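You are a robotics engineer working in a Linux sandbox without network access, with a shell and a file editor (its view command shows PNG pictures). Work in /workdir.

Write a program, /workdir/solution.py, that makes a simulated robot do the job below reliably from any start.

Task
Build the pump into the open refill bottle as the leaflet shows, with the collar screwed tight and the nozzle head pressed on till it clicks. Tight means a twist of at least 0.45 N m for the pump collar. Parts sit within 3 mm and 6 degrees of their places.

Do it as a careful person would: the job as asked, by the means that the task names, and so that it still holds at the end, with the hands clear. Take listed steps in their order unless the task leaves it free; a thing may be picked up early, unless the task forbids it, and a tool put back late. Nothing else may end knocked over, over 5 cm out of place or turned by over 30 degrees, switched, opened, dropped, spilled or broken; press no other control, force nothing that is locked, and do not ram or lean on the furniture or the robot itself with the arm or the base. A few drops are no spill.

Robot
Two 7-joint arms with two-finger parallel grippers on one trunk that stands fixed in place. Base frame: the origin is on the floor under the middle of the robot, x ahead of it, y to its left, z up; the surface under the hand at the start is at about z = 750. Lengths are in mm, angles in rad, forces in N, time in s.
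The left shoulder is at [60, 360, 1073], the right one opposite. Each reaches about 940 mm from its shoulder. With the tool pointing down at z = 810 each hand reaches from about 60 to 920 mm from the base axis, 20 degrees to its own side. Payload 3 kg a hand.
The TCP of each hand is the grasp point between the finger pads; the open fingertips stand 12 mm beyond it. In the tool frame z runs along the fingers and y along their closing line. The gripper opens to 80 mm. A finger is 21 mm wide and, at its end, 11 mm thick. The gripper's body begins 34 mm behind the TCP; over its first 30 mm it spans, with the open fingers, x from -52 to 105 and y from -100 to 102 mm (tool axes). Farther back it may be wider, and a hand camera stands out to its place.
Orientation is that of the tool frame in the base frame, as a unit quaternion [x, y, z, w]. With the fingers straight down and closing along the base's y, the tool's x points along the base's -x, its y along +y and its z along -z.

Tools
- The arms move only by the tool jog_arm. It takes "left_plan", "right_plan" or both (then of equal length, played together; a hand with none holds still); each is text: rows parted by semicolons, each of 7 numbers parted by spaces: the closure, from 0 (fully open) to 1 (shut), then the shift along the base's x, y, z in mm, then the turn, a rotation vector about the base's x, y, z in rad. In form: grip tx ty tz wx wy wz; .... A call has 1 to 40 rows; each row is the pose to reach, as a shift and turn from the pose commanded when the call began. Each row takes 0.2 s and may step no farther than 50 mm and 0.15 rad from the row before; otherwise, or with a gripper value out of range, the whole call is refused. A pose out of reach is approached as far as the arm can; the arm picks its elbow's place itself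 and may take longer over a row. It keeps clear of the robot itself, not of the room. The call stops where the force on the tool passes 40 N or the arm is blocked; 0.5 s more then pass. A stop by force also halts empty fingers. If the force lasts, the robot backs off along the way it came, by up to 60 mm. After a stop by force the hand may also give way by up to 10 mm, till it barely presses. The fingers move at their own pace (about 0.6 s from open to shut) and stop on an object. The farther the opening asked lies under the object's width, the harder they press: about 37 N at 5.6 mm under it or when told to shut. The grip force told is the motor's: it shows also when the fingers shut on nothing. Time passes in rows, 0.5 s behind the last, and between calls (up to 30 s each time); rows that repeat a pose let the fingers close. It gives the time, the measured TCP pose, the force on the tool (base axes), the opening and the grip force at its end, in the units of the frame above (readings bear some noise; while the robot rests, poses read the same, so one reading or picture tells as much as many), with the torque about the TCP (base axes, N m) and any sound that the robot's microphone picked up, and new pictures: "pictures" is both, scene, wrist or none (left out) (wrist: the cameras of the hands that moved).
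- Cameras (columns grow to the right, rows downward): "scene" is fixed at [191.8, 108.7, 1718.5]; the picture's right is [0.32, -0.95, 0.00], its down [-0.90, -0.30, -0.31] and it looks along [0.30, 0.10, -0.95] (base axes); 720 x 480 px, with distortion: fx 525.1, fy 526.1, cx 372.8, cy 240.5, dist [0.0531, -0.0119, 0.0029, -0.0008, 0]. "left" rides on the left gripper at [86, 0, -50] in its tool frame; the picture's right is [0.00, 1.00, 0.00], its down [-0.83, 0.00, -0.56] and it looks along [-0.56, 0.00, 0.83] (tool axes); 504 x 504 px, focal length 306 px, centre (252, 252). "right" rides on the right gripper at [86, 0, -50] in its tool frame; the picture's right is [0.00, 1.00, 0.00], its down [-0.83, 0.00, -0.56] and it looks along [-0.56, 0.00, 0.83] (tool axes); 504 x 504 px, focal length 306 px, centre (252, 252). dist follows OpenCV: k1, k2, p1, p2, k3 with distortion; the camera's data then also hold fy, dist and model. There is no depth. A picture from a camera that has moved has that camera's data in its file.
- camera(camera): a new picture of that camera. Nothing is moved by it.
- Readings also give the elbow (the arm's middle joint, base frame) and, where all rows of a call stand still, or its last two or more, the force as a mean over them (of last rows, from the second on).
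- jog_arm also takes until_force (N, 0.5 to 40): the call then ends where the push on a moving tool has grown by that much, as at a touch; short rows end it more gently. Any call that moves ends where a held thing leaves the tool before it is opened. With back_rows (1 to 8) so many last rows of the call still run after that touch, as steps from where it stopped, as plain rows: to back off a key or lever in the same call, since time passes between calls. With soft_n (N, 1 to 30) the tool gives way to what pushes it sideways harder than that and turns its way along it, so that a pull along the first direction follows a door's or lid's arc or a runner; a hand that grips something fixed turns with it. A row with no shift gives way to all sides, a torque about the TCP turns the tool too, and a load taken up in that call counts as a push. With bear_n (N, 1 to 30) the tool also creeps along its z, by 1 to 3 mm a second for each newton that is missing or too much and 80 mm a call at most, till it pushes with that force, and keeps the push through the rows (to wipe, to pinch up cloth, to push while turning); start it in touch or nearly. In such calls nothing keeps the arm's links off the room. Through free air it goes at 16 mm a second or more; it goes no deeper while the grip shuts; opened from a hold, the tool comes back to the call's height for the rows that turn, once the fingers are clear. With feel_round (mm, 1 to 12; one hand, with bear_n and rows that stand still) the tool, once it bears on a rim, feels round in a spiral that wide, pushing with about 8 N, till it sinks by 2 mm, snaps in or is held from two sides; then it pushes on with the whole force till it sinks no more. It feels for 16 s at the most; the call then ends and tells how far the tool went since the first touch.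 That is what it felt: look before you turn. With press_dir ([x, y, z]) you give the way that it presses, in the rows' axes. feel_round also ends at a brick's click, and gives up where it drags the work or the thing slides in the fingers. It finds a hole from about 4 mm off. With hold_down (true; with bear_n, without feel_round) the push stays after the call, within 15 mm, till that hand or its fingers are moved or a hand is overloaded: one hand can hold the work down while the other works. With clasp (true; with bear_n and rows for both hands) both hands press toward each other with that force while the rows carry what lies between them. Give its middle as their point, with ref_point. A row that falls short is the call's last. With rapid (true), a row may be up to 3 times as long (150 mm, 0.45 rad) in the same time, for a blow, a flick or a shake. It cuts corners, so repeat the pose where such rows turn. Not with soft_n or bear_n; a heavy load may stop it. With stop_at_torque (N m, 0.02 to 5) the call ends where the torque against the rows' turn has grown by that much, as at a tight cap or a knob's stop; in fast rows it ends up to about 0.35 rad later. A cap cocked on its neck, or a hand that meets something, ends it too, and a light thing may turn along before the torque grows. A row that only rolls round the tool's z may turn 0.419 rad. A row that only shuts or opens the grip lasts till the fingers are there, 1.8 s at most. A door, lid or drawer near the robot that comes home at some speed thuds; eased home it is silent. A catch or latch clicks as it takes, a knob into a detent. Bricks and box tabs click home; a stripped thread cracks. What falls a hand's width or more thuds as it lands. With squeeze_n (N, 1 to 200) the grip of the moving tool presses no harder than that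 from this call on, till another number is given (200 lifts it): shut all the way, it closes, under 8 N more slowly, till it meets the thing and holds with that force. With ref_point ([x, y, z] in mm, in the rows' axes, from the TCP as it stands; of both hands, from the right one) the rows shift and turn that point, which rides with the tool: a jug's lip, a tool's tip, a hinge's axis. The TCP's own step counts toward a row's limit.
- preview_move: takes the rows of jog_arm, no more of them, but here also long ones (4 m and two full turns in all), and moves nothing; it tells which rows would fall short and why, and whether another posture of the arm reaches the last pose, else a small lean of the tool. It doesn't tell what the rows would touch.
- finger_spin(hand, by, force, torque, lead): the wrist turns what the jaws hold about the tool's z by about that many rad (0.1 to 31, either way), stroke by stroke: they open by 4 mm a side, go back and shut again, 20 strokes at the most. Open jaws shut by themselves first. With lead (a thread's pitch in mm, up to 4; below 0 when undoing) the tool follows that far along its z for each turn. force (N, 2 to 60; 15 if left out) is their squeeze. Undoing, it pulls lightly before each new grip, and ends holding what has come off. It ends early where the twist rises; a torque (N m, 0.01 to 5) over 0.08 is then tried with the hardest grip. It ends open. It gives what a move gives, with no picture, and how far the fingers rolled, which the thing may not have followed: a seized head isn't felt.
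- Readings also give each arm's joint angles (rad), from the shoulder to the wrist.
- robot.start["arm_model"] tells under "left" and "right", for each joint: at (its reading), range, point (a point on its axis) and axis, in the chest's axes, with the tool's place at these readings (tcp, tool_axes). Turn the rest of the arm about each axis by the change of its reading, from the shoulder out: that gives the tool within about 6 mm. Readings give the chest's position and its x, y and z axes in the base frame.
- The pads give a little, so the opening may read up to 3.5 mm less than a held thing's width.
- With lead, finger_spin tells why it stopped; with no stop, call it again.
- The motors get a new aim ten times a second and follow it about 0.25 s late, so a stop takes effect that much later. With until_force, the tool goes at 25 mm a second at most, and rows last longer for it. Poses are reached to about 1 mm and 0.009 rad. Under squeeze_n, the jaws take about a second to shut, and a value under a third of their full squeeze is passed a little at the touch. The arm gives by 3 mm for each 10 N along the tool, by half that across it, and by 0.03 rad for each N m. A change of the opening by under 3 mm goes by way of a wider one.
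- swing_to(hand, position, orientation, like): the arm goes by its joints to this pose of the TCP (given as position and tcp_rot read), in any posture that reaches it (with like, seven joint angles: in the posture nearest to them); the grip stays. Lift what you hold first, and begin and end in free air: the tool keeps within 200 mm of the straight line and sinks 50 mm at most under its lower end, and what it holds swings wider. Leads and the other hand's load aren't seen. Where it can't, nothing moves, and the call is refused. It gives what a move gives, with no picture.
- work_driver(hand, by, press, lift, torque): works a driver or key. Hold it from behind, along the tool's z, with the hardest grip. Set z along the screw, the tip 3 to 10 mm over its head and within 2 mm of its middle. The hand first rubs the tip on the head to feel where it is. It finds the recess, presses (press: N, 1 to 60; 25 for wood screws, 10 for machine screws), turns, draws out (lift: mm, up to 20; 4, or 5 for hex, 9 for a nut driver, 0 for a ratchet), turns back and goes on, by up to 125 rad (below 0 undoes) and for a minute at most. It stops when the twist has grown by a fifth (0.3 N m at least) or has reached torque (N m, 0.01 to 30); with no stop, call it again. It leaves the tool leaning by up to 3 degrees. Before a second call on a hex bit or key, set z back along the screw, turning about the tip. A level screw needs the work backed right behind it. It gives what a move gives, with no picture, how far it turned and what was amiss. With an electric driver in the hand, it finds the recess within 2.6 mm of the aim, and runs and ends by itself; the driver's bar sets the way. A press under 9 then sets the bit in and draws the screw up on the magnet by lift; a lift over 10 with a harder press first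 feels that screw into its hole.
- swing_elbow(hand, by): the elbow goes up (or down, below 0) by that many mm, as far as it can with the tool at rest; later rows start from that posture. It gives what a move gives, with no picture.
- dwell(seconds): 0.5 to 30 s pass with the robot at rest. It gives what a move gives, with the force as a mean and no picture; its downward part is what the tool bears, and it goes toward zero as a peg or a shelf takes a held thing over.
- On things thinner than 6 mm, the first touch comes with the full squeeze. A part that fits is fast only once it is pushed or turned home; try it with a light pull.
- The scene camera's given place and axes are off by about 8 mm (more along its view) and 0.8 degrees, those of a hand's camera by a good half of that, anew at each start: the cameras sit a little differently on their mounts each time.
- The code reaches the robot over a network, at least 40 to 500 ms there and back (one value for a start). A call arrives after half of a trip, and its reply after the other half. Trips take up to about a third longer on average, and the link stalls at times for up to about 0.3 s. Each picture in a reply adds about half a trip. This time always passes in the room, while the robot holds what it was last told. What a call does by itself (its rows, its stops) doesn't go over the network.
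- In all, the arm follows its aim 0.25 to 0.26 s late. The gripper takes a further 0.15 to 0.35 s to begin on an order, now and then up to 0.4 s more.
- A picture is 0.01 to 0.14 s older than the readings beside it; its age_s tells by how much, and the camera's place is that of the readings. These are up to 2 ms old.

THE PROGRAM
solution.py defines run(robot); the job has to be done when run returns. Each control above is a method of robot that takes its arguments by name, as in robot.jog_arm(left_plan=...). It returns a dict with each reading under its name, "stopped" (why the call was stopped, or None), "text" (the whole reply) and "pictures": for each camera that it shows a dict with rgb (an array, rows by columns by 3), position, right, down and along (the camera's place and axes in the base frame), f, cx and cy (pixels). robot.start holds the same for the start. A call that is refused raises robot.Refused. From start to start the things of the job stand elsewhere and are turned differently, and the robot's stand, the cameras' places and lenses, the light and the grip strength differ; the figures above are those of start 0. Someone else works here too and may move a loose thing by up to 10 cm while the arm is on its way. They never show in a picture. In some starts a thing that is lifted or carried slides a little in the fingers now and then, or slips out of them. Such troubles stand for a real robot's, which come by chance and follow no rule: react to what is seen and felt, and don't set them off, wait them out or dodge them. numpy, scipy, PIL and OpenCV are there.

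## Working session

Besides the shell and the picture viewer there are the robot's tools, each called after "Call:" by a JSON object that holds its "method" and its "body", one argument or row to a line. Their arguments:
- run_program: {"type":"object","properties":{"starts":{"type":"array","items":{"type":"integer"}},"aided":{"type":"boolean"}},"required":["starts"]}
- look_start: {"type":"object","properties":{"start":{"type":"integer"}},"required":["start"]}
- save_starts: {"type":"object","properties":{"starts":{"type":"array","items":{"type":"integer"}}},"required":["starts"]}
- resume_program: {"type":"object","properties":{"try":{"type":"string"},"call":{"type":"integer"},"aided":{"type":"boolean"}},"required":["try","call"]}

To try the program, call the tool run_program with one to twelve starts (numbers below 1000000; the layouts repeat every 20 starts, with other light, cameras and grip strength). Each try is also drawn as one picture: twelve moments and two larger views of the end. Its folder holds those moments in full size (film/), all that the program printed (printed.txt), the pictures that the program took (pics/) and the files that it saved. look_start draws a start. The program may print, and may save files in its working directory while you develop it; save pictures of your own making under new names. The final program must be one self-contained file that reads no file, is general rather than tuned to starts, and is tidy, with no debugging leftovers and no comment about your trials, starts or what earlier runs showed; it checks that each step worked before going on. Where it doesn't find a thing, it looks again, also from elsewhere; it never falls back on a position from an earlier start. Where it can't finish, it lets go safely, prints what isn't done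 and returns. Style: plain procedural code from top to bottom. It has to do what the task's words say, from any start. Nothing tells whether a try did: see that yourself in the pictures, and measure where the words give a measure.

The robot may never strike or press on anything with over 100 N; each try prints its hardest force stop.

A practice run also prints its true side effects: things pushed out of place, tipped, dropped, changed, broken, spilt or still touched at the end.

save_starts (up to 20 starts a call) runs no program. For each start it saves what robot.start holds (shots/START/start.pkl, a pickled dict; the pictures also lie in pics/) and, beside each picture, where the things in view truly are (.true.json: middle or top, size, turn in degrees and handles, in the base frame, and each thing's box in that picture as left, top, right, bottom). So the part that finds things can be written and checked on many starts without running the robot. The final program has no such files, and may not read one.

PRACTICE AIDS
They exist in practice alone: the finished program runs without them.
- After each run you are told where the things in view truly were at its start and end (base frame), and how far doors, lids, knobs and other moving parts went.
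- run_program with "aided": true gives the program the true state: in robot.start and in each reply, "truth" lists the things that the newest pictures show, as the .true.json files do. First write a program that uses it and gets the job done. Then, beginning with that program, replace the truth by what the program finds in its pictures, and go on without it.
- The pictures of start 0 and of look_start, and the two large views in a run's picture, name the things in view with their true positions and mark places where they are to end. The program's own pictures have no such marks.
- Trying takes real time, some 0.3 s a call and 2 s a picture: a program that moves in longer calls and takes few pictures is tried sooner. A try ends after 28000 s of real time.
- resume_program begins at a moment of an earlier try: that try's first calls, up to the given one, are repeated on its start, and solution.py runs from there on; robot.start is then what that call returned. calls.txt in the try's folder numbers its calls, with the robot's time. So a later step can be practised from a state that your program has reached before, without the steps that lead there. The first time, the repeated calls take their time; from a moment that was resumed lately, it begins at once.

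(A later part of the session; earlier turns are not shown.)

```bash
cd /workdir; cat src/10_head.py src/20_geometry.py src/30_motion.py
```

```text
"""Builds the pump into the refill bottle: barrel, spring, piston, collar, nozzle head.

Poses are 4 x 4 matrices in the base frame, in mm. A part's frame has its origin at the end
that goes in first and its z along the part's axis; the nozzle head's x runs along its spout.
"""
from bisect import insort
from functools import cache
from itertools import chain, islice, product
from types import SimpleNamespace

import cv2
import numpy as np
from numpy import pi, radians
from numpy.linalg import inv, norm
from scipy.ndimage import gaussian_filter1d, map_coordinates
from scipy.optimize import least_squares
from scipy.spatial import ConvexHull, cKDTree
from scipy.spatial.transform import Rotation

HANDS = ("left", "right")
SIDE = {"left": 1, "right": -1}
ORDER = ("barrel", "spring", "piston", "collar", "head")
TABLE_Z = 750.0
BOARD_Z = 756.0
BOARD_HALF = np.array([125.0, 200.0])
BOTTLE_ON_BOARD = np.array([10.0, 0.0])
NECK_Z = 896.0
SPOUT_ON_BOARD = radians(-91.5)
TWIST = 0.6
HOVER = 60.0
LEAFLET_WIDTH = 420.0
WRIST_RADIUS = 52.0

# along a part's axis: its length, where it is gripped, and the place that has to meet its opening
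LENGTH = {"barrel": 150.0, "spring": 40.0, "piston": 52.0, "collar": 36.0, "head": 22.5}
GRIP_AT = {"barrel": 149.5, "spring": 38.0, "piston": 42.0, "collar": 33.0, "head": 22.0}
GUIDE_AT = {"barrel": 125.0, "spring": 0.0, "piston": 0.0, "collar": 33.0, "head": 0.0}
WIDTH = {"barrel": 22.0, "spring": 14.5, "piston": 9.6, "collar": 28.7, "head": 29.5}
FOOT_WIDTH = {"collar": 42.0, "head": 24.6}
SQUEEZE = {"barrel": 40, "spring": 25, "piston": 30, "collar": 35, "head": 40}
MOST_TILT = {"barrel": 0.03, "spring": 0.05, "piston": 0.035, "collar": 0.06, "head": 0.045}

# heights of a part's foot: looked at over the bottle, about to engage, deep enough to be let go, pushed for, at home
VIEW_Z = {"barrel": 920.0, "spring": 940.0, "piston": 940.0, "collar": 990.0, "head": 984.0}
ENGAGE_Z = {"barrel": 816.0, "spring": 919.0, "piston": 919.0, "collar": 921.0, "head": 957.0}
RELEASE_Z = {"barrel": 771.0, "spring": 900.0, "piston": 904.0, "collar": 902.0, "head": 944.0}
PUSH_Z = {"barrel": 756.0, "spring": 891.0, "piston": 893.0, "collar": 884.0, "head": 928.0}
SEAT_Z = {"barrel": 764.0, "spring": 860.0, "piston": 900.0, "collar": 882.0, "head": 940.5}

# the convex pieces of each part, as heights and radii along its axis
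PROFILE = {
    "barrel": [[(0, 3), (85, 3)], [(85, 3), (95, 11), (133, 11)], [(132.7, 17.5), (134.3, 17.5)], [(134, 11), (150, 11)]],
    "spring": [[(0.5, 7.25), (39.5, 7.25)]],
    "piston": [[(0, 7.3), (1.5, 8.1), (12, 8.1)], [(12, 4.9), (50.4, 4.9), (52, 4)]],
    "collar": [[(0, 21), (16.4, 21), (18, 18.5)], [(17, 14.35), (34.4, 14.35), (36, 13)]],
    "head": [[(0, 12.3), (19, 12.3)], [(19, 14.8), (21.8, 14.8), (22.5, 1)]],
}
# cuts through the spout: distance from the axis, height, radius, droop
SPOUT = [(10, 19, 3.5, 0), (34.4, 18.2, 2.9, 0.3), (41.6, 15, 2.25, 0.6)]
# how a part can come to rest: tilt and spin about its axis in degrees, height over the floor
STANCES = {
    "barrel": [(90, 0, 8.5), (84, 0, 0)],
    "spring": [(0, 0, 0), (90, 0, 0)],
    "piston": [(0, 0, 0), (94, 0, 0)],
    "collar": [(0, 0, 0), (95, 0, 0), (180, 0, 0)],
    "head": [(0, 0, 0), (85, -17, 0), (85, 197, 0), (180, 0, 0)],
}
# places to look from, for the left hand: aim on the board, distance, yaw and lean in degrees
WIDE_LOOKS = [(0, 110, 450, 0, -20), (60, 110, 400, -15, -10), (0, 30, 390, -90, -5), (0, 40, 400, -170, -20), (0, 40, 360, 45, 0)]
NEAR_LOOKS = [(x, y, 340, yaw, -15) for x, y in ((-120, 270), (130, 270), (130, 50), (-120, 50)) for yaw in (20, -60)]
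# places on the board to which a cramped part may be moved
SPARE_SPOTS = [(10, -150), (-30, -150), (60, -150), (-85, 0), (-85, -40), (-85, 50), (0, 170), (-80, 165), (70, 170)]


class Trouble(Exception):
    """A step that cannot be finished."""


# ---------------------------------------------------------------- geometry

def first(entry):
    return entry[0]


def shift(x=0.0, y=0.0, z=0.0):
    pose = np.eye(4)
    pose[:3, 3] = x, y, z
    return pose


def turn(x=0.0, y=0.0, z=0.0):
    pose = np.eye(4)
    pose[:3, :3] = cv2.Rodrigues(np.array([x, y, z], float))[0]
    return pose


def turn_between(a, b):
    """The rotation vector, in base axes, that turns pose a into pose b."""
    return cv2.Rodrigues(b[:3, :3] @ a[:3, :3].T)[0].ravel()


def placed(pose, points):
    return np.asarray(points, float) @ pose[:3, :3].T + pose[:3, 3]


def put_at(place, pose):
    moved = pose.copy()
    moved[:3, 3] = place
    return moved


def pointing(yaw, lean=0.0):
    """The tool pointing down, leant away from its camera's side, then turned about the vertical."""
    return turn(z=yaw) @ turn(y=pi - lean)


def tilt_of(pose):
    return np.arccos(np.clip(pose[2, 2], -1, 1))


def yaw_of(pose):
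    return np.arctan2(pose[1, 0], pose[0, 0])


def wrapped(angle):
    return (angle + pi) % (2 * pi) - pi


def ring(radius, z, count=36):
    angles = np.arange(count) * 2 * pi / count
    return np.c_[radius * np.cos(angles), radius * np.sin(angles), np.full(count, float(z))]


def corners_of(xs, ys, zs):
    return np.stack(np.meshgrid(xs, ys, zs, indexing="ij"), axis=-1).reshape(-1, 3).astype(float)


def box_skin(xs, ys, zs, gap=14.0):
    """Points on the faces of a box."""
    axes = [np.linspace(lo, hi, int(np.ceil(abs(hi - lo) / gap)) + 1) for lo, hi in (xs, ys, zs)]
    grid = corners_of(*axes)
    return grid[np.any([np.isin(grid[:, k], axes[k][[0, -1]]) for k in range(3)], axis=0)]


@cache
def part_discs(name):
    """Level discs that fill out a part: middle and radius."""
    discs = [(0, 0, z, np.interp(z, *np.transpose(piece))) for piece in PROFILE[name]
             for z in np.linspace(piece[0][0], piece[-1][0], int((piece[-1][0] - piece[0][0]) / 12) + 2)]
    return np.array(discs + [(reach, 0, z, 3.5) for reach in (20, 30, 40) for z in (14, 21) if name == "head"])


@cache
def part_skin(name):
    """Points on the surface of a part."""
    return np.vstack([ring(radius, z, 12) + [x, y, 0] for x, y, z, radius in part_discs(name)])


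@cache
def finger_skin(opening):
    half = opening / 2
    finger = np.vstack([box_skin((-10.5, 10.5), (half, half + 11), (-8, 12), 7),
                        box_skin((-10.5, 10.5), (half + 4, half + 20), (-21, -14), 11),
                        box_skin((-10.5, 10.5), (half, half + 27), (-34, -28), 11)])
    return np.vstack([finger, finger * [1, -1, 1]])


BODY_SKIN = np.vstack([
    box_skin((-20, 20), (-102, 102), (-45, -34)),
    box_skin((-30, 30), (-102, 102), (-100, -55)),
    *(np.linspace((x, side * 16, z), (back, side * 102, z), 12)
      for x, back, z in ((-36, -20, -39), (-52, -24, -45), (-52, -30, -60), (-52, -30, -76), (-41, -30, -88))
      for side in (1, -1)),
    box_skin((-52, -44), (-16, 16), (-78, -45), 9),
    box_skin((67, 105), (-20, 20), (-68, -34)),
    box_skin((30, 70), (-6, 6), (-95, -62)),
    *(ring(47, z, 16) for z in (-105, -130, -155))])
BULGE_SKIN = np.vstack([box_skin((-28, 28), (30, 94), (-155, -105)), box_skin((-12, 12), (-104, -45), (-120, -105))])
HAND_SKIN = {hand: np.vstack([BODY_SKIN, BULGE_SKIN * [1, SIDE[hand], 1]]) for hand in HANDS}
LENS = shift(86, 0, -50) @ turn(y=-np.arctan2(0.5612, 0.8277)) @ turn(z=pi / 2)


# ---------------------------------------------------------------- what stands in the way

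def floor_under(job, points):
    """Height of the board or the table under each point."""
    on_board = (abs(placed(inv(job.board), points)[..., :2]) < BOARD_HALF + 2).all(axis=-1)
    return np.where(on_board, BOARD_Z, TABLE_Z)


def obstacles(job, but=None):
    """Upright blocks in the board's frame: middle x and y, half sizes, rounding, top."""
    x, y = BOTTLE_ON_BOARD
    blocks = [(x, y, 36, 57, 0, 781), (x, y, 22, 44, 6, 856), (x, y, 16, 34, 8, 868), (x, y, 2, 12, 18, 876),
              (x, y, 0, 0, 21, 918 if job.built else NECK_Z),
              (-41, 125, 4, 15, 0, 781), (52, 125, 4, 7, 0, 781), (-71, -95, 0, 0, 12, 763), (-71, -155, 0, 0, 13, 763)]
    if "piston" in job.built:
        blocks.append((x, y, 0, 0, 7, 953))
    if "head" in job.built:
        blocks.append((x, y - 14, 0, 16, 15, 964))
    for name, pose in job.loose.items():
        if name != but:
            middles, radii = placed(inv(job.board) @ pose, part_discs(name)[:, :3]), part_discs(name)[:, 3]
            blocks += [(x, y, 0, 0, radius, z + radius * np.sin(tilt_of(pose))) for (x, y, z), radius in zip(middles, radii)]
    return np.array(blocks, float)


def leaflet_gap(job, points):
    """How far each point keeps from the leaflet, which leans back from its foot."""
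    x, y, z = np.moveaxis(placed(inv(job.leaflet), points) - [0, 0, TABLE_Z], -1, 0)
    return np.max([0.34 * z - 0.94 * x - 3, abs(y) - LEAFLET_WIDTH / 2 - 8, z - 270], axis=0)


def room(job, points, blocks):
    """How far the nearest of the points keeps from the blocks and from the leaflet."""
    local = placed(inv(job.board), points)
    beside = abs(local[:, None, :2] - blocks[:, :2]) - blocks[:, 2:4]
    beside = norm(np.maximum(beside, 0), axis=2) + np.minimum(beside.max(axis=2), 0) - blocks[:, 4]
    above = local[:, None, 2] - blocks[:, 5]
    gaps = np.hypot(np.maximum(beside, 0), np.maximum(above, 0)) + np.minimum(np.maximum(beside, above), 0)
    return min(gaps.min(), leaflet_gap(job, points).min())


def hand_room(job, hand, tool, opening, blocks):
    """The clearance of a hand at this pose."""
    body = placed(tool, HAND_SKIN[hand])
    return min(room(job, np.vstack([body, placed(tool, finger_skin(opening))]), blocks),
               (body[:, 2] - floor_under(job, body)).min())


def wrist_room(job, hand, joints, blocks):
    wrist = wrist_points(job, hand, joints)
    return min(room(job, wrist, blocks) - WRIST_RADIUS, wrist[:, 2].min() - TABLE_Z - 120)


def other_arm_room(job, hand, tool, joints):
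    """The clearance between this arm, in this posture, and the other one where it stands."""
    other = other_of(hand)
    theirs = (placed(tool_of(job, other), np.vstack([HAND_SKIN[other], finger_skin(40)])),
              wrist_points(job, other, joints_of(job, other)))
    ours = (placed(tool, np.vstack([HAND_SKIN[hand], finger_skin(80)])), wrist_points(job, hand, joints))
    return min(cKDTree(theirs[a]).query(ours[b])[0].min() - (a + b) * (WRIST_RADIUS + 14) for a in (0, 1) for b in (0, 1))


# ---------------------------------------------------------------- the arms

def other_of(hand):
    return HANDS[1 - HANDS.index(hand)]


def joints_of(job, hand):
    return np.array(job.reading[hand + "_joint angles"])


def reading_pose(reading, hand):
    tool = shift(*reading[hand + "_position"])
    tool[:3, :3] = Rotation.from_quat(reading[hand + "_tcp_rot"]).as_matrix()
    return tool


def tool_of(job, hand):
    return reading_pose(job.reading, hand)


def arm_chain(job, hand, joints):
    """The tool's pose, and a point and the axis of each joint, at these joint angles."""
    model = job.robot.start["arm_model"][hand]
    link = shift(*job.robot.start["chest position"])
    link[:3, :3] = np.transpose(job.robot.start["chest axes"])
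    points, axes = [], []
    for point, axis, angle in zip(np.array(model["point"]), np.array(model["axis"]), joints - model["at"]):
        points.append(placed(link, point))
        axes.append(link[:3, :3] @ axis)
        step = turn(*axis * angle)
        step[:3, 3] = point - step[:3, :3] @ point
        link = link @ step
    tool = shift(*model["tcp"])
    tool[:3, :3] = np.transpose(model["tool_axes"])
    return link @ tool, np.array(points), np.array(axes)


def follow(job, hand, joints, poses, spare=0.0):
    """The joint angles at each pose of a path, or None where the arm cannot follow it."""
    low, high = np.transpose(job.robot.start["arm_model"][hand]["range"])
    low, high = low + [0.1, 0.1, 0.1, 0.5, 0.1, 0.1, 0.12] + spare, high - 0.12 - spare
    postures = []
    for pose in poses:
        for _ in range(12):
            tool, points, axes = arm_chain(job, hand, joints)
            error = np.r_[(pose - tool)[:3, 3] / 300, turn_between(tool, pose)]
            if abs(error).max() < 0.01:
                break
            slopes = np.r_[np.cross(axes, tool[:3, 3] - points).T / 300, axes.T]
            step = slopes.T @ np.linalg.solve(slopes @ slopes.T + 1e-3 * np.eye(6), error)
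            joints = np.clip(joints + step * min(1, 0.4 / abs(step).max()), low, high)
        else:
            return None
        postures.append(joints)
    return postures


def wrist_points(job, hand, joints):
    """Middles of balls that fill the forearm, the cap on its inner side and the wrist."""
    tool, points, axes = arm_chain(job, hand, joints)
    back, inward = SIDE[hand] * axes[4], -SIDE[hand] * axes[5]
    forearm = [(0, -15), (0, 20), (0, 55), (0, 90), (35, 80), (70, 70), (105, 60), (140, 50), (175, 25), (210, 0), (280, 0)]
    flange = placed(tool, [(0, 0, -207), (0, 0, -240)])
    return np.vstack([points[3], points[5] + np.dot(forearm, [back, inward]), flange, (flange[0] + points[5]) / 2])


def glide(start, goal, long_way=False, step=40.0, step_turn=0.13):
    """Evenly spaced poses from start to goal; the turn about the vertical may go the long way round."""
    x, y, z, w = Rotation.from_rotvec(turn_between(start, goal)).as_quat()
    spin = wrapped(2 * np.arctan2(z, w))
    swing = turn_between(turn(z=spin) @ start, goal)
    swing = placed(turn(z=-spin), swing)
    if long_way:
        spin -= 2 * pi * np.sign(spin)
    count = int(np.ceil(max(norm((goal - start)[:3, 3]) / step, np.hypot(spin, norm(swing)) / step_turn, 0.01)))
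    return [put_at((start + (goal - start) * part)[:3, 3], turn(z=spin * part) @ turn(*swing * part) @ start)
            for part in np.arange(1, count + 1) / count]


def reaches(job, hand, goal):
    """The joint angles at the goal, coming from the resting pose, or None."""
    shoulder = np.array([60, SIDE[hand] * 360, 1073])
    for long_way in (False, True) if norm(placed(goal, [0, 0, -207]) - shoulder) < 820 else ():
        postures = follow(job, hand, job.rest_joints[hand], glide(resting(hand), goal, long_way, 150, 0.5), 0.08)
        if postures:
            return postures[-1]
    return None


def can_go_on(job, hand, goal, blocks):
    """Whether the arm, as it stands, can take the tool straight to the goal with its wrist clear."""
    postures = follow(job, hand, joints_of(job, hand), glide(tool_of(job, hand), goal))
    return bool(postures) and wrist_room(job, hand, postures[-1], blocks) > 3


def resting(hand):
    return shift(400, SIDE[hand] * 400, 1130) @ pointing(-SIDE[hand] * radians(45))


# ---------------------------------------------------------------- moving

def rows_of(job, hand, start, poses):
    """The poses as a plan of shifts and turns from the start pose."""
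    closure = np.clip(1 - job.opening[hand] / 80, 0, 1)
    rows, before = [], np.zeros(3)
    for pose in poses:
        spin = turn_between(start, pose)
        further = spin * (1 - 2 * pi / max(norm(spin), 1e-6))
        before = min(spin, further, key=lambda choice: norm(choice - before))
        rows.append(" ".join(f"{value:.4f}" for value in (closure, *(pose - start)[:3, 3], *before)))
    return {hand + "_plan": ";".join(rows)}


def jog(job, hand, poses, **options):
    """Takes the tool through the poses; False if the robot stopped it."""
    start = tool_of(job, hand)
    while poses:
        count = next((k for k, pose in enumerate(poses[:40]) if norm(turn_between(start, pose)) > 2.9), 40)
        job.reading = job.robot.jog_arm(**rows_of(job, hand, start, poses[:count]), **options)
        if job.reading["stopped"]:
            return False
        start, poses = poses[:count][-1], poses[count:]
    return True


def move(job, hand, goal, step=25.0, **options):
    """A straight move; False if the robot stopped it."""
    return jog(job, hand, glide(tool_of(job, hand), goal, step=step) + [goal], **options)


def rise(job, hand, height, step=25.0, **options):
    return move(job, hand, shift(z=height) @ tool_of(job, hand), step, **options)


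def set_grip(job, hand, opening, **options):
    job.opening[hand] = opening
    jog(job, hand, [tool_of(job, hand)] * 4, **options)


def settle(job, hand, goal, point=(0, 0, 0)):
    """Small shifts until a point that rides with the tool is where the goal pose puts it."""
    for gain in (1.0, 0.7, 0.7, 0.7):
        tool = tool_of(job, hand)
        error = placed(goal, point) - placed(tool, point)
        if norm(error[:2]) < 0.4 and abs(error[2]) < 0.8:
            break
        move(job, hand, shift(*gain * error) @ tool, 8)


def route(job, hand, goal, load):
    """A path up, across and down to the goal that keeps the arm and its load clear, or None."""
    start, blocks = tool_of(job, hand), obstacles(job)
    opening = round(job.reading[hand + "_grip_width"])
    for height, long_way in product((0, 900, 960, 1010, 1060, 1110, 1160), (False, True)):
        up, over = (shift(z=max(0, height - pose[2, 3])) @ pose for pose in (start, goal))
        climb, across = glide(start, up)[:99 * (height > start[2, 3])], glide(up, over, long_way)
        if any(hand_room(job, hand, pose, opening, blocks) < 15 for pose in across):
            continue
        if load is not None and any(room(job, placed(pose, load), blocks) < 8
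                                    or placed(pose, load)[:, 2].min() < BOARD_Z + 10 for pose in across):
            continue
        path = climb + across + glide(over, goal, step=25)
        postures = follow(job, hand, joints_of(job, hand), path)
        if postures and all(wrist_room(job, hand, joints, blocks) > 3 and other_arm_room(job, hand, pose, joints) > 15
                            for pose, joints in zip(path, postures)):
            sparse = path[::-len(path) // 40][::-1]
            if "every row is in reach" in job.robot.preview_move(**rows_of(job, hand, start, sparse))["text"]:
                return path
    return None


def travel(job, hand, goal, load=None, **options):
    """Goes to the goal by a clear path; False if there is none or the tool does not arrive."""
    path = route(job, hand, goal, load)
    if path is None or not jog(job, hand, path + [goal], **options):
        return False
    tool = tool_of(job, hand)
    return norm((goal - tool)[:3, 3]) < 8 and norm(turn_between(tool, goal)) < 0.05


def park(job, hand):
    if norm((resting(hand) - tool_of(job, hand))[:3, 3]) > 10 and not travel(job, hand, resting(hand)):
        rise(job, hand, max(0, 1080 - tool_of(job, hand)[2, 3]))
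        job.reading = job.robot.swing_to(hand=hand, position=list(resting(hand)[:3, 3]), like=list(job.rest_joints[hand]),
                                         orientation=list(Rotation.from_matrix(resting(hand)[:3, :3]).as_quat()))


def facing(target, distance, yaw, lean):
    """The tool pose at which the hand's camera has the target in the middle of its picture."""
    return put_at(target, pointing(yaw, lean) @ LENS) @ shift(z=-distance) @ inv(LENS)
```

```bash
cd /workdir; cat src/60_task.py
```

```text
# ---------------------------------------------------------------- looking round

def tour(job, hand, poses):
    """Pictures from those of the poses that the hand gets to."""
    return [look(job, hand) for pose in poses if travel(job, hand, pose)]


def locate_board(job):
    """Looks down from high over the table until the board shows."""
    views = []
    for (x, y), hand in product(((520, 110), (600, 0), (450, 260)), HANDS):
        park(job, other_of(hand))
        views += tour(job, hand, [facing([x, SIDE[hand] * y, TABLE_Z], 450, 0, radians(-20))])
        board = find_board(job, views)
        if board is not None:
            job.board, job.leaflet = board, board @ shift(160)
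            return
    raise Trouble("the board with the bottle is nowhere to be seen")


def look_round(job, places):
    views = []
    for hand, side in SIDE.items():
        park(job, other_of(hand))
        views += tour(job, hand, [facing(placed(job.board, [x, side * y, TABLE_Z]), distance, side * radians(yaw), radians(lean))
                                  for x, y, distance, yaw, lean in places])
    return views


def survey(job, wanted):
    """Finds the board, the leaflet and the loose parts anew; looks from more places if the wanted part is missing."""
    on_board = placed(inv(job.board), [*job.axis, 0]) if job.built else [*BOTTLE_ON_BOARD, 0]
    for _ in range(3):
        views = look_round(job, WIDE_LOOKS)
        board = find_board(job, views)
        if board is None:
            locate_board(job)
            continue
        job.board = board
        if calibrate(job, views) < 0.4:
            break
    else:
        raise Trouble("the board's edges cannot be made out")
    job.axis = placed(job.board, on_board)[:2]
    leaflet = find_leaflet(job, views)
    job.leaflet = job.board @ shift(160) if leaflet is None else leaflet
    job.loose = {}
    for more_places in ([], NEAR_LOOKS):
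        views += look_round(job, more_places) if more_places else []
        for name in ("collar", "head", "piston", "barrel", "spring"):
            pose = None if name in job.built or name in job.loose else find_part(job, name, views)
            if pose is not None:
                job.loose[name] = pose
        if wanted in job.loose:
            return
    raise Trouble(f"the {wanted} is nowhere to be seen")


# ---------------------------------------------------------------- taking a part and putting it back

def holds(job, hand, width):
    return -3.5 < job.reading[hand + "_grip_width"] - width < 2


def approach(job, name, serves):
    """Brings a hand over a loose part; returns the hand, the pose and opening of the grip, and close pictures."""
    if not any(grip_plans(job, name, job.loose[name], serves)):
        job.bad_grips = []
    for hand, tool, opening in islice(grip_plans(job, name, job.loose[name], serves), 10):
        park(job, other_of(hand))
        job.opening[hand] = 80
        views = tour(job, hand, [shift(z=2 * HOVER) @ tool @ shift(y=50 * SIDE[hand])])
        if travel(job, hand, shift(z=HOVER) @ tool) and can_go_on(job, hand, tool, obstacles(job, but=name)):
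            return hand, tool, opening, views + [look(job, hand)]
        job.bad_grips.append((hand, tool))
    raise Trouble(f"there is no room to grip the {name}")


def take(job, name, serves):
    """Lifts a loose part and notes it in job.hold; False if it is no longer there or does not come along."""
    hand, tool, opening, views = approach(job, name, serves)
    before = job.loose.pop(name)
    pose, _ = fit_loose(job, name, views, before, 5)
    tool = pose @ inv(before) @ tool
    if (edge_share(job, shape_of(name), views[-1:], pose, screens_of(job, name)) < 0.5
            or norm((pose - before)[:3, 3]) > 5 or hand_room(job, hand, tool, opening, obstacles(job)) < 1):
        return False
    job.opening[hand] = opening
    move(job, hand, shift(z=HOVER - 10) @ tool)
    if move(job, hand, tool, 10, until_force=6):
        settle(job, hand, tool)
        set_grip(job, hand, 0, squeeze_n=SQUEEZE[name])
        held, width = inv(tool_of(job, hand)) @ pose, grip_place(name, pose)[1]
        if holds(job, hand, width) and rise(job, hand, HOVER, 15) and holds(job, hand, width):
            job.hold = SimpleNamespace(name=name, hand=hand, width=width, held=held, taken_at=pose @ inv(held))
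            return True
    job.bad_grips.append((hand, tool))
    let_go(job, hand, opening)
    return False


def let_go(job, hand, opening):
    job.hold = None
    set_grip(job, hand, opening)
    rise(job, hand, 50)


def still_holds(job):
    """Whether the part is still between the fingers; forgets it if it is not."""
    if job.hold and not holds(job, job.hold.hand, job.hold.width):
        let_go(job, job.hold.hand, 80)
    return job.hold is not None


def set_down(job, tools):
    """Sets the held part down at the first of these tool poses that can be got to; False if it is lost or none can."""
    hold = job.hold
    park(job, other_of(hold.hand))
    for tool in tools:
        arrived = travel(job, hold.hand, shift(z=30) @ tool, placed(hold.held, part_skin(hold.name)))
        if not still_holds(job):
            return False
        if arrived and can_go_on(job, hold.hand, tool, obstacles(job)):
            move(job, hold.hand, shift(z=-0.5) @ tool, 3, until_force=4)
            let_go(job, hold.hand, hold.width + 12)
            job.loose[hold.name] = tool @ hold.held
            return True
    return False


def spare_places(job):
    hold = job.hold
    return spare_choices(job, hold.name, hold.hand, hold.taken_at, hold.taken_at @ hold.held)


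def put_back(job):
    """Frees the hand, if it still holds a part: that goes back to where it was, to a spare place, or straight down."""
    if still_holds(job):
        hold = job.hold
        job.bad_grips.append((hold.hand, hold.taken_at))
        if not set_down(job, chain([hold.taken_at], spare_places(job))) and job.hold:
            rise(job, hold.hand, TABLE_Z - tool_of(job, hold.hand)[2, 3], 5, until_force=4)
            let_go(job, hold.hand, hold.width + 12)


def make_room(job):
    """Moves the parts that will be too cramped at their turn to better places; False if one must be found anew."""
    for name in ORDER:
        pose = job.loose.get(name)
        if pose is not None and not has_room(job, name, pose) and any(grip_plans(job, name, pose, can_shift)):
            if not (take(job, name, can_shift) and set_down(job, spare_places(job))) or pose[2, 2] < -0.7:
                return False
    return True


# ---------------------------------------------------------------- building a part in

def carry(job):
    """Brings the held part upright over the bottle; False if it does not get there."""
    hold = job.hold
    for seat in seat_choices(job, hold.name, hold.hand, hold.held):
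        arrived = travel(job, hold.hand, over_seat(hold.name, seat, hold.held), placed(hold.held, part_skin(hold.name)))
        if not still_holds(job):
            return False
        if arrived and can_go_on(job, hold.hand, seat, obstacles(job)):
            return True
    return False


def find_opening(job, name, views, screens):
    """Notes in job.axis where the barrel's mouth or the piston's stem, which takes this part, is seen."""
    shape, foot = (BORE, SEAT_Z["barrel"]) if name in ("spring", "piston") else (STEM, SEAT_Z["piston"])
    top = np.vstack(shape[0][1])[:, 2].max()
    axes = shift(*job.axis, foot + top)
    pose, quality = fit_shape(job, shape, views, shift(*job.axis, foot), axes, [2, 2, 0.5, 0.01, 0.01, 0], screens, (8, 4, 2))
    if quality > 0.6:
        job.axis = placed(pose, [0, 0, top])[:2]


def check_hold(job):
    """Measures with both cameras how the part sits in the fingers and where it has to go; False if it is not seen."""
    hold, watcher = job.hold, other_of(job.hold.hand)
    aim = np.r_[job.axis, VIEW_Z[hold.name] + (55 if hold.name == "barrel" else -10)]
    watching = any(travel(job, watcher, pose) for pose in islice(watch_choices(job, watcher, aim), 12))
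    views = [look(job, hold.hand)] + ([look(job, watcher)] if watching else [])
    tool = tool_of(job, hold.hand)
    park(job, watcher)
    pose, quality = fit_held(job, hold.name, views, tool, hold.held)
    if quality < 0.5:
        return False
    hold.held = inv(tool) @ pose
    if hold.name != "barrel":
        find_opening(job, hold.name, views, [placed(pose, solid) for solid in part_solids(hold.name)])
    return True


def held_pose(job):
    return tool_of(job, job.hold.hand) @ job.hold.held


def lower_in(job, aside):
    """Lowers the held part into its opening, this far aside of where that was seen; True if it may be let go."""
    name, hand, held = job.hold.name, job.hold.hand, job.hold.held
    tool, guide = tool_of(job, hand), placed(held, [0, 0, GUIDE_AT[name]])
    tool = shift(*(job.axis + aside - placed(tool, guide)[:2]), -held_pose(job)[2, 3]) @ tool
    move(job, hand, shift(z=VIEW_Z[name]) @ tool, 10)
    if move(job, hand, shift(z=ENGAGE_Z[name]) @ tool, 5, until_force=4):
        settle(job, hand, shift(z=ENGAGE_Z[name]) @ tool, guide)
        rise(job, hand, PUSH_Z[name] - ENGAGE_Z[name], 2 + (name == "barrel"), until_force=24 if name == "head" else 4)
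    job.clicked = name == "head" and "snap" in job.reading["text"]
    borne = job.reading["stopped"] or name not in ("barrel", "piston")
    if job.clicked or borne and held_pose(job)[2, 3] < RELEASE_Z[name]:
        return True
    rise(job, hand, VIEW_Z[name] - held_pose(job)[2, 3], 10)
    return False


def insert(job):
    """Puts the held part into the bottle and lets go, unless it is lost on the way or does not go in."""
    for aside in ((0, 0), (0, 0), (1, 0), (-1, 0), (0, 1), (0, -1)):
        for _ in range(3):
            if not (still_holds(job) and carry(job) and check_hold(job) and still_holds(job)):
                return
            if tilt_of(held_pose(job)) < MOST_TILT[job.hold.name]:
                break
        if lower_in(job, np.array(aside)):
            job.put_in = held_pose(job)
            let_go(job, job.hold.hand, job.hold.width + 14)
            return


# ---------------------------------------------------------------- fastening and checking

def from_above(job, hand, z, yaw=0.0):
    return shift(*job.axis, z) @ pointing(yaw - SIDE[hand] * radians(30))


def inspect(job, hand, z):
    """A steep and a slanting picture of what is at this height over the bottle, or none."""
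    park(job, other_of(hand))
    job.opening[hand] = 80
    views = []
    for distance, lean, yaws in ((170, -31, (30, 0, 60, -30, 90, -60)), (190, 12, (70, 40, 10, 100, -20))):
        poses = (facing([*job.axis, z], distance, -SIDE[hand] * radians(yaw), radians(lean)) for yaw in yaws)
        if not any(travel(job, hand, pose) for pose in poses):
            return []
        views.append(look(job, hand))
    return views


def seen_in_bottle(job, name, hand):
    """The pose in which a part sits in the bottle, or None if it is not there."""
    top = SEAT_Z[name] + LENGTH[name]
    views = inspect(job, hand, top)
    if not views:
        return None
    shape = {"barrel": BORE, "piston": STEM}.get(name, shape_of(name))
    tilt = 0.08 * (name in ("collar", "head"))
    spread = [2, 2, 3, tilt, tilt, 0.1 * (name == "head")]
    for yaws in ([yaw_of(job.put_in)], radians(np.arange(0, 360, 15)) if name == "head" else [0]):
        guesses = [shift(*job.axis, SEAT_Z[name] + proud) @ turn(z=yaw) for proud in (0, 6, 12) for yaw in yaws]
        fits = [fit_shape(job, shape, views, guess, shift(*job.axis, top), spread) for guess in guesses]
        pose, quality = max(fits, key=lambda fit: fit[1])
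        if quality > 0.72:
            break
    return pose if quality > 0.6 else None


def spring_in_barrel(job, hand):
    """Whether the spring's top coil shows in the barrel, whose floor is dark without it."""
    views = inspect(job, hand, SEAT_Z["barrel"] + LENGTH["barrel"])
    if not views:
        return False
    view = views[0]
    find_opening(job, "spring", [view], ())
    top = np.r_[job.axis, SEAT_Z["spring"] + LENGTH["spring"] - 1]
    floor, coil, wall = (np.median(sample(view.grey, pixels(job, view, top + ring(radius, 0)))) for radius in (3, 6, 8.5))
    return coil - floor > 0.35 * (wall - floor)


def straddle(job, hand, tool, width):
    """Lowers the open fingers round what sits on the bottle; False if they do not get there."""
    job.opening[hand] = width + 16
    if travel(job, hand, shift(z=50) @ tool) and move(job, hand, tool, 5, until_force=5):
        return True
    rise(job, hand, 30)
    return False


def screw_on(job, hand, cocked):
    """Turns the collar till the twist has risen, after undoing it if it is cocked; False if the twist does not rise."""
    if not straddle(job, hand, from_above(job, hand, 926), WIDTH["collar"]):
        return False
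    if cocked:
        job.reading = job.robot.finger_spin(hand=hand, by=-7, force=30, torque=2 * TWIST, lead=-3)
    for _ in range(5):
        set_grip(job, hand, WIDTH["collar"] + 16)
        tool = tool_of(job, hand)
        settle(job, hand, put_at([*job.axis, np.clip(tool[2, 3], 922.5, 926)], tool))
        job.reading = job.robot.finger_spin(hand=hand, by=8, force=30, torque=TWIST, lead=3)
        tight = "twist" in (job.reading["stopped"] or "")
        if tight:
            break
    let_go(job, hand, WIDTH["collar"] + 16)
    return tight


def turn_spout(job, hand, pose):
    """Turns the seated head towards where its spout belongs, by a quarter turn at most."""
    back = turn(z=-np.clip(spout_error(job, pose), -pi / 2, pi / 2))
    middle = shift(*job.axis, pose[2, 3] + GRIP_AT["head"]) @ turn(z=yaw_of(pose))
    for tool, end in ((middle @ pointing(yaw), middle @ back @ pointing(yaw)) for yaw in (pi, 0)):
        joints = reaches(job, hand, tool)
        if joints is not None and follow(job, hand, joints, glide(tool, end)) and straddle(job, hand, tool, WIDTH["head"]):
            set_grip(job, hand, 0, squeeze_n=20)
            move(job, hand, shift(*job.axis) @ back @ shift(*-job.axis) @ tool_of(job, hand), stop_at_torque=0.3)
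            job.put_in = back @ pose
            let_go(job, hand, WIDTH["head"] + 16)
            return


def press_home(job, hand, name):
    """Presses on top of a part with shut fingers; False if they do not get there."""
    top = SEAT_Z[name] + LENGTH[name] + 12
    job.opening[hand] = 0
    if not travel(job, hand, from_above(job, hand, top + 35)):
        return False
    move(job, hand, from_above(job, hand, top - 16), 2, until_force=30 if name == "head" else 4)
    rise(job, hand, 40)
    return True


def finish(job, name, hand):
    """Checks that a part is in its place and makes it fast; False if it is not in the bottle."""
    if name == "spring":
        return spring_in_barrel(job, hand)
    fast = job.clicked if name == "head" else name != "collar"
    for _ in range(8):
        pose = seen_in_bottle(job, name, hand)
        if pose is None:
            return False
        job.axis = placed(pose, [0, 0, LENGTH[name] * (0.5 if name == "collar" else 1)])[:2]
        at_home = fast and pose[2, 3] < SEAT_Z[name] + 2.5
        if at_home and (name != "head" or abs(spout_error(job, pose)) < radians(2.5)):
            return True
        if at_home:
            turn_spout(job, hand, pose)
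        else:
            fast = screw_on(job, hand, fast) if name == "collar" else press_home(job, hand, name)
    raise Trouble(f"the {name} does not go home")


def build_in(job, name):
    for attempt in range(8):
        if attempt or name not in job.loose:
            survey(job, name)
        hand = job.hold.hand if make_room(job) and take(job, name, can_seat) else None
        if hand:
            insert(job)
        put_back(job)
        if hand and name not in job.loose:
            job.built.append(name)
            if finish(job, name, hand) or finish(job, name, other_of(hand)):
                return
            job.built.remove(name)
    raise Trouble(f"the {name} does not get into the bottle")


def new_job(robot):
    job = SimpleNamespace(robot=robot, reading=robot.start, board=shift(5000), leaflet=shift(5000), axis=None, loose={},
                          built=[], hold=None, put_in=np.eye(4), clicked=False, bad_grips=[], rest_joints={},
                          opening={hand: 80 for hand in HANDS}, mount={hand: np.eye(4) for hand in HANDS})
    for hand in HANDS:
        job.rest_joints[hand] = follow(job, hand, joints_of(job, hand), glide(tool_of(job, hand), resting(hand)))[-1]
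    return job


def run(robot):
    job = new_job(robot)
    to_do = list(ORDER)
    try:
        locate_board(job)
        while to_do:
            build_in(job, to_do[0])
            to_do.pop(0)
    except (Trouble, robot.Refused) as trouble:
        print(f"Not done: {', '.join(to_do)}; {trouble}")
    try:
        put_back(job)
        for hand in HANDS:
            park(job, hand)
    except robot.Refused as refusal:
        print(f"The hands are not parked: {refusal}")
```

```bash
cd /workdir; cat src/40_vision.py src/45_parts.py
```

```text
# ---------------------------------------------------------------- pictures

def look(job, hand):
    """A new picture of a hand's camera, with the pose it was taken from."""
    return view_from(job.robot.camera(camera=hand)["pictures"][hand], hand, job.reading)


def view_from(picture, hand, reading):
    left, _, right = np.linalg.svd(np.c_[picture["right"], picture["down"], picture["along"]])
    lens = np.eye(4)
    lens[:3, :3] = left @ right
    rgb = picture["rgb"].astype(np.float32)
    grey = cv2.cvtColor(rgb, cv2.COLOR_RGB2GRAY)
    return SimpleNamespace(hand=hand, rgb=rgb, grey=grey, light=np.percentile(grey, 75), maps={}, f=picture["f"],
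                           centre=np.array([picture["cx"], picture["cy"]]) - 0.5,
                           tool=put_at(reading[hand + "_position"], lens @ inv(LENS)),
                           grips={side: reading[side + "_grip_width"] for side in HANDS},
                           other=reading_pose(reading, other_of(hand)))


def camera_of(job, view):
    return view.tool @ LENS @ job.mount[view.hand]


def pixels(job, view, points):
    seen = placed(inv(camera_of(job, view)), points)
    return seen[..., :2] / np.maximum(seen[..., 2:], 1) * view.f + view.centre


def sample(image, spots, order=1):
    return map_coordinates(image, [spots[..., 1], spots[..., 0]], order=order, mode="nearest")


def hull_of(spots):
    """The corners of the convex hull of picture points, by index, and the outward normal of each side."""
    order = cv2.convexHull(spots.astype(np.float32), returnPoints=False).ravel()
    sides = spots[np.roll(order, -1)] - spots[order]
    return order, sides[:, ::-1] * [1, -1] / np.maximum(norm(sides, axis=1, keepdims=True), 1e-9)


def outside(spots, corners):
    """How many pixels each spot lies outside the hull of the corners."""
    order, normals = hull_of(corners)
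    return (spots @ normals.T - (corners[order] * normals).sum(axis=1)).max(axis=-1)


def gripper_solids(opening, body):
    half = opening / 2
    tip = corners_of((-10.5, 10.5), (half - 0.5, half + 11.5), (-9, 12.5))
    shank = np.vstack([corners_of((-10.5, 10.5), (half + 2, half + 14), [-8]),
                       corners_of((-11, 11), (half + 3, half + 27), [-36])])
    solids = [solid * [1, side, 1] for solid in (tip, shank) for side in (1, -1)]
    return solids + body * [corners_of((-26, 26), (-102, 102), (-100, -34)), corners_of((-52, -30), (-16, 16), (-90, -45)),
                            corners_of((67, 105), (-20, 20), (-68, -34))]


def bottle_solids(job):
    body = np.vstack([corners_of((-33, 33), (-55, 55), (756, 782)), corners_of((-26, 26), (-47, 47), [858]), ring(24, 878, 8)])
    neck = np.vstack([ring(19, 870, 12), ring(19, NECK_Z + 1, 12)])
    return [placed(job.board @ shift(*BOTTLE_ON_BOARD), solid) for solid in (body, neck)]


def in_sight(job, view, points, screens=(), margin=2.5):
    """Which points are in the picture and not covered by a gripper or by a nearer one of the screens."""
    camera = camera_of(job, view)
    grippers = [placed(view.tool, solid) for solid in gripper_solids(view.grips[view.hand], False)]
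    grippers += [placed(view.other, solid) for solid in gripper_solids(view.grips[other_of(view.hand)], True)]
    free_range = np.zeros(view.grey.shape, np.float32)
    free_range[5:486, 5:498] = 5000
    for index, solid in enumerate(list(screens) + grippers):
        if placed(inv(camera), solid)[:, 2].min() > 5:
            hull = cv2.convexHull(np.rint(pixels(job, view, solid)).astype(np.int32))
            reach = norm(solid.mean(axis=0)[:2] - camera[:2, 3]) - 25 if index < len(screens) else 0
            cv2.fillConvexPoly(free_range, hull, reach)
            cv2.polylines(free_range, [hull], True, reach, int(2 * margin))
    return norm(points[..., :2] - camera[:2, 3], axis=-1) < sample(free_range, pixels(job, view, points), 0)


def edge_profiles(image, spots, normals, reach, floor, signed=True):
    """For each spot, how well an edge from bright inside to dark outside fits each offset along its normal."""
    offsets = np.arange(-reach - 1, reach + 1.01, 0.5)
    along = normals[:, None, ::-1] * [1, -1]
    line = spots[:, None] + offsets[:, None] * normals[:, None]
    values = np.mean([sample(image, line + step * along) for step in (-1, 0, 1)], axis=0)
    falls = values[:, :-4] - values[:, 4:]
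    falls = np.maximum(falls, 0) if signed else abs(falls)
    return offsets[2:-2], falls / np.maximum(falls.max(axis=1, keepdims=True, initial=0), floor)


def nearest_edges(offsets, profiles):
    """The offset of each spot's best edge, a near one preferred, and how strong it is."""
    rows = np.arange(len(profiles))
    best = np.argmax(profiles * np.exp(-0.5 * (offsets / offsets[-1]) ** 2), axis=1)
    for _ in range(2):
        steps = np.clip(best[:, None] + [-1, 0, 1], 0, len(offsets) - 1)
        best = steps[rows, profiles[rows[:, None], steps].argmax(axis=1)]
    before, peak, after = (profiles[rows, np.clip(best + step, 0, len(offsets) - 1)] for step in (-1, 0, 1))
    between = np.clip(0.5 * (after - before) / np.maximum(2 * peak - before - after, 1e-6), -1, 1)
    return offsets[best] + 0.5 * between, peak * (best > 0) * (best < len(offsets) - 1)


def nudge(values):
    return shift(*values[:3]) @ turn(*values[3:6])


# ---------------------------------------------------------------- the board and the leaflet

def plane_grid(frame, xs, ys, z):
    x, y = np.meshgrid(xs, ys, indexing="ij")
    return placed(frame, np.stack([x, y, np.full(x.shape, z)], axis=-1))


def correlate(image, kernel):
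    return cv2.filter2D(image, -1, kernel.astype(np.float32), borderType=cv2.BORDER_CONSTANT)


def find_patch(job, views, colour, pattern, region):
    """The pose of a patch on the table that has less of this colour than what lies around it, or None."""
    xs, ys = np.arange(100, 1200, 4.0), np.arange(-700, 700, 4.0)
    grid = plane_grid(np.eye(4), xs, ys, TABLE_Z + 1)
    total, count = np.zeros((2, *grid.shape[:2]), np.float32)
    for view in views:
        channels, spots = cv2.split(cv2.GaussianBlur(view.rgb, (0, 0), 1.5)), pixels(job, view, grid)
        tint = sample((channels[1] - channels[colour]) / (channels[1] + channels[colour] + 10), spots)
        seen = in_sight(job, view, grid) & (sample(view.grey, spots) > 0.5 * view.light)
        if seen.any():
            total += seen * np.clip(tint - np.percentile(tint[seen], 35), -0.01, 0.05)
            count += seen
    offsets = plane_grid(np.eye(4), *[np.arange(-280, 281, 4.0)] * 2, 0)
    found = []
    for yaw in radians(np.arange(-40, 41)):
        inner, outer = pattern(*placed(turn(z=-yaw), offsets)[..., :2].transpose(2, 0, 1))
        scores = correlate(total / np.maximum(count, 1), inner / inner.sum() - outer / outer.sum()) * region(grid)
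        row, column = np.unravel_index(scores.argmax(), scores.shape)
        found.append((scores[row, column], xs[row], ys[column], yaw))
    score, x, y, yaw = max(found)
    return shift(x, y) @ turn(z=yaw) if score > 0.012 else None


def board_pattern(x, y):
    beyond = np.maximum(abs(x) - BOARD_HALF[0], abs(y) - BOARD_HALF[1])
    return (beyond < 0) & (beyond > -40), (beyond >= 0) & (beyond < 24)


def leaflet_pattern(x, y):
    """The leaflet's front face seems to start at its foot and to cover the table behind that."""
    inner = (x > 0) & (x < 20) & (abs(y) < LEAFLET_WIDTH / 2)
    return inner, ~inner & (x > -16) & (x < 16) & (abs(y) < LEAFLET_WIDTH / 2 + 30)


def find_board(job, views):
    return find_patch(job, views, 2, board_pattern, lambda grid: abs(grid[..., 1]) < 450)


def find_leaflet(job, views):
    behind_board = inv(job.board @ shift(300))
    return find_patch(job, views, 0, leaflet_pattern, lambda grid: (abs(placed(behind_board, grid)[..., :2]) < (170, 280)).all(axis=-1))


def board_edges(job, view, reach):
    """Points of the board's outline in its own frame, where the picture shows them, and their normals."""
    rim, outward = [], []
    for axis, sign in product((0, 1), (1, -1)):
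        for run in np.arange(18 - BOARD_HALF[1 - axis], BOARD_HALF[1 - axis] - 17, 7.0):
            rim.append([*np.roll([sign * BOARD_HALF[axis], run], axis), BOARD_Z])
            outward.append([*np.roll([sign, 0.0], axis), 0])
    rim, outward = np.array(rim), np.array(outward)
    spots = pixels(job, view, placed(job.board, rim))
    along = pixels(job, view, placed(job.board, rim + np.cross([0, 0, 1], outward))) - spots
    normals = along[:, ::-1] * [-1, 1] / norm(along, axis=1, keepdims=True)
    offsets, strength = nearest_edges(*edge_profiles(view.grey, spots, normals, reach, 0.04 * view.light))
    side_shows = ((placed(inv(job.board), camera_of(job, view)[:3, 3]) - rim) * outward).sum(axis=1) > 0
    good = in_sight(job, view, placed(job.board, rim), bottle_solids(job), reach) & (strength > 0.7)
    good &= ~side_shows | (reach > 4)
    return rim[good], (spots + offsets[:, None] * normals)[good], normals[good]


def calibrate(job, views):
    """Fits the board's pose, and how each camera sits on its hand, to the board's outline; returns the misfit."""
    board, mount = job.board, dict(job.mount)
    spread = np.r_[50, 50, 0.2, np.tile([8, 8, 8, 0.012, 0.012, 0.012], 2)]

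    def misfits(values, edges):
        x, y, yaw, *rest = values * spread
        job.board = board @ shift(x, y) @ turn(z=yaw)
        for index, hand in enumerate(HANDS):
            job.mount[hand] = mount[hand] @ nudge(rest[6 * index:])
        return np.concatenate([((pixels(job, view, placed(job.board, rim)) - spots) * normals).sum(axis=1)
                               for view, (rim, spots, normals) in zip(views, edges)] + [0.5 * values])

    values = np.zeros(len(spread))
    for reach in (14, 8, 4, 2.5, 2.5):
        edges = [board_edges(job, view, reach) for view in views]
        values = least_squares(misfits, values, loss="cauchy", f_scale=reach / 7, args=(edges,)).x
        left_over = misfits(values, edges)
    return np.median(abs(left_over)) if len(left_over) > 30 * len(views) else np.inf


# ---------------------------------------------------------------- finding the parts

@cache
def part_solids(name):
    """The corners of the convex pieces of a part."""
    solids = [np.vstack([ring(radius, z) for z, radius in piece]) for piece in PROFILE[name]]
    if name == "head":
        cuts = [placed(shift(reach, 0, z) @ turn(y=pi / 2 + droop), ring(radius, 0, 12)) for reach, z, radius, droop in SPOUT]
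        solids += [np.vstack(pair) for pair in zip(cuts, cuts[1:])]
    return solids


def shape_of(name):
    """What is to be seen of a part: pairs of a surface's look and the pieces that have it."""
    return [(name, part_solids(name))]


BORE = [("bore", [ring(9.1, LENGTH["barrel"])])]
STEM = [("piston", [np.vstack([ring(4.9, 22), ring(4.9, 50.4), ring(4, 52)])])]


def edge_map(view, kind):
    """A picture whose values fall at the outline of such a surface, and the least fall that counts as an edge."""
    if kind not in view.maps:
        if kind == "piston":
            view.maps[kind] = view.rgb[..., 2] - view.rgb[..., 0], 0.15 * view.light
        elif kind == "spring":
            disc = cv2.getStructuringElement(cv2.MORPH_ELLIPSE, (15, 15))
            closed, opened = (cv2.morphologyEx(view.grey, way, disc) for way in (cv2.MORPH_CLOSE, cv2.MORPH_OPEN))
            view.maps[kind] = cv2.GaussianBlur((closed - opened) / (closed + 20), (0, 0), 0.8), 0.15
        elif kind == "barrel":
            view.maps[kind] = view.rgb[..., 2], 0.07 * view.light
        else:
            view.maps[kind] = -np.sqrt(view.grey + 5), 0.12 * np.sqrt(view.light)
    return view.maps[kind]


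def outline(job, view, solids, pose, screens, gap):
    """Points in the part's frame that lie on its visible outline, and the outline's normals there."""
    spots = [pixels(job, view, placed(pose, solid)) for solid in solids]
    points, normals = [], []
    for index, solid in enumerate(solids):
        order, sides = hull_of(spots[index])
        ends = np.r_[order, order[0]]
        run = np.r_[0, np.cumsum(norm(np.diff(spots[index][ends], axis=0), axis=1))]
        marks = np.linspace(0, run[-1], min(int(run[-1] / gap), 150) + 2)[:-1] + 1e-6
        side = np.searchsorted(run, marks) - 1
        part = ((marks - run[side]) / np.diff(run)[side])[:, None]
        rim = solid[ends[side]] * (1 - part) + solid[ends[side + 1]] * part
        beside = pixels(job, view, placed(pose, rim)) + sides[side]
        bare = np.all([outside(beside, other) > 0.9 for other in spots], axis=0)
        points.append(rim[bare])
        normals.append(sides[side][bare])
    points, normals = np.vstack(points), np.vstack(normals)
    seen = in_sight(job, view, placed(pose, points), screens)
    return points[seen], normals[seen]


def outline_evidence(job, shape, views, pose, axes, reach, screens):
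    """For all outline points: how far each small move shifts them, their edge profiles, and their weights."""
    slopes, profiles, weights = [], [], []
    for view, (kind, solids) in product(views, shape):
        scale = view.f / norm(placed(pose, solids[-1]).mean(axis=0) - camera_of(job, view)[:3, 3])
        points, normals = outline(job, view, solids, pose, screens, max(2, 1.5 * scale))
        spots = pixels(job, view, placed(pose, points))
        moved = [pixels(job, view, placed(axes @ nudge(step) @ inv(axes) @ pose, points)) for step in np.eye(6) * 1e-3]
        slopes.append(((np.array(moved) - spots) * normals).sum(axis=2).T * 1e3)
        image, floor = edge_map(view, kind)
        offsets, profile = edge_profiles(image, spots, normals, reach, floor, signed=kind != "barrel")
        profiles.append(profile)
        weights.append(np.full(len(spots), 1 / (1 + 0.4 * scale ** 2)))
    return np.vstack(slopes), offsets, np.vstack(profiles), np.concatenate(weights)


def edge_share(job, shape, views, pose, screens):
    """The share of the shape's outline at which the views have an edge."""
    _, offsets, profiles, _ = outline_evidence(job, shape, views, pose, pose, 4, screens)
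    return profiles[:, abs(offsets) <= 0.5].max(axis=1).mean() if len(profiles) >= 12 else 0.0


def fit_shape(job, shape, views, pose, axes, spread, screens=(), reaches=(12, 6, 3, 2)):
    """Moves a shape from a first guess onto its outline in the views.

    spread tells how far it may be off, in shifts along and turns about the axes. Returns the pose
    and the share of the outline that has an edge.
    """
    spread, total, guess = np.maximum(spread, 1e-6), np.zeros(6), pose
    random = np.random.default_rng(0)
    for reach in reaches:
        slopes, offsets, profiles, trust = outline_evidence(job, shape, views, pose, axes, reach, screens)
        if len(slopes) < 12:
            return guess, 0.0
        if reach > 4:
            padded = np.pad(gaussian_filter1d(profiles, reach / 6, axis=1), ((0, 0), (1, 1)))
            middle, scatter = np.zeros(6), np.diag((spread * reach / reaches[0]) ** 2)
            for _ in range(5):
                trials = random.multivariate_normal(middle, scatter, 600)
                columns = np.clip(np.rint((trials @ slopes.T + reach) * 2) + 1, 0, len(offsets) + 1).astype(int)
                scores = padded[np.arange(len(slopes)), columns].mean(axis=1)
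                best = trials[np.argsort(0.004 * (((total + trials) / spread) ** 2).sum(axis=1) - scores)[:30]]
                middle, scatter = best.mean(axis=0), np.cov(best.T) * 1.5
            total += middle
        else:
            found, strength = nearest_edges(offsets, profiles)
            step = np.zeros(6)
            for _ in range(6):
                weights = trust * strength ** 2 / (1 + ((slopes @ step - found) / (0.3 * reach)) ** 2)
                step = np.linalg.solve(slopes.T * weights @ slopes + np.diag(spread ** -2),
                                       slopes.T * weights @ found - total / spread ** 2)
            total += step
        pose = axes @ nudge(total) @ inv(axes) @ guess
    return pose, edge_share(job, shape, views, pose, screens)


def upright(pose):
    """The pose stood straight about its foot."""
    return put_at(pose[:3, 3], turn(z=yaw_of(pose)))


def screens_of(job, name):
    """The things that may hide a loose part."""
    others = [placed(pose, solid) for other, pose in job.loose.items() if other != name for solid in part_solids(other)]
    return bottle_solids(job) + others


def fit_loose(job, name, views, pose, slack):
    """Fits a part that rests on the table, up to slack mm from the pose given."""
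    screens = screens_of(job, name)
    spin = 0.03 * slack * (abs(pose[2, 2]) < 0.7 or name == "head")
    axes = shift(*placed(pose, [0, 0, LENGTH[name] / 2]))
    pose, quality = fit_shape(job, shape_of(name), views, pose, axes, [slack, slack, 1.5, 0.08, 0.08, spin], screens)
    if tilt_of(pose) < radians(5):
        flat = put_at([*placed(pose, [0, 0, LENGTH[name] / 2])[:2], floor_under(job, pose[:3, 3])], upright(pose))
        flat, flat_quality = fit_shape(job, shape_of(name), views, flat, axes, [1, 1, 0.5, 0, 0, spin / 2], screens, (3, 2))
        if flat_quality > quality - 0.08:
            return flat, flat_quality
    return pose, quality


def fit_held(job, name, views, tool, held):
    """Fits a part between the fingers, where it may have slid or swung; returns its pose in the base frame."""
    shape = shape_of(name) + BORE * (name == "barrel")
    near = fit_shape(job, shape, views, tool @ held, tool, [1.5, 0.5, 1.5, 0.015, 0.04, 0.03], reaches=(8, 5, 3, 2))
    far = fit_shape(job, shape, views, tool @ held, tool, [5, 0.7, 5, 0.04, 0.2, 0.1], reaches=(40, 20, 10, 5, 3, 2))
    return far if far[1] > near[1] + 0.04 else near
```

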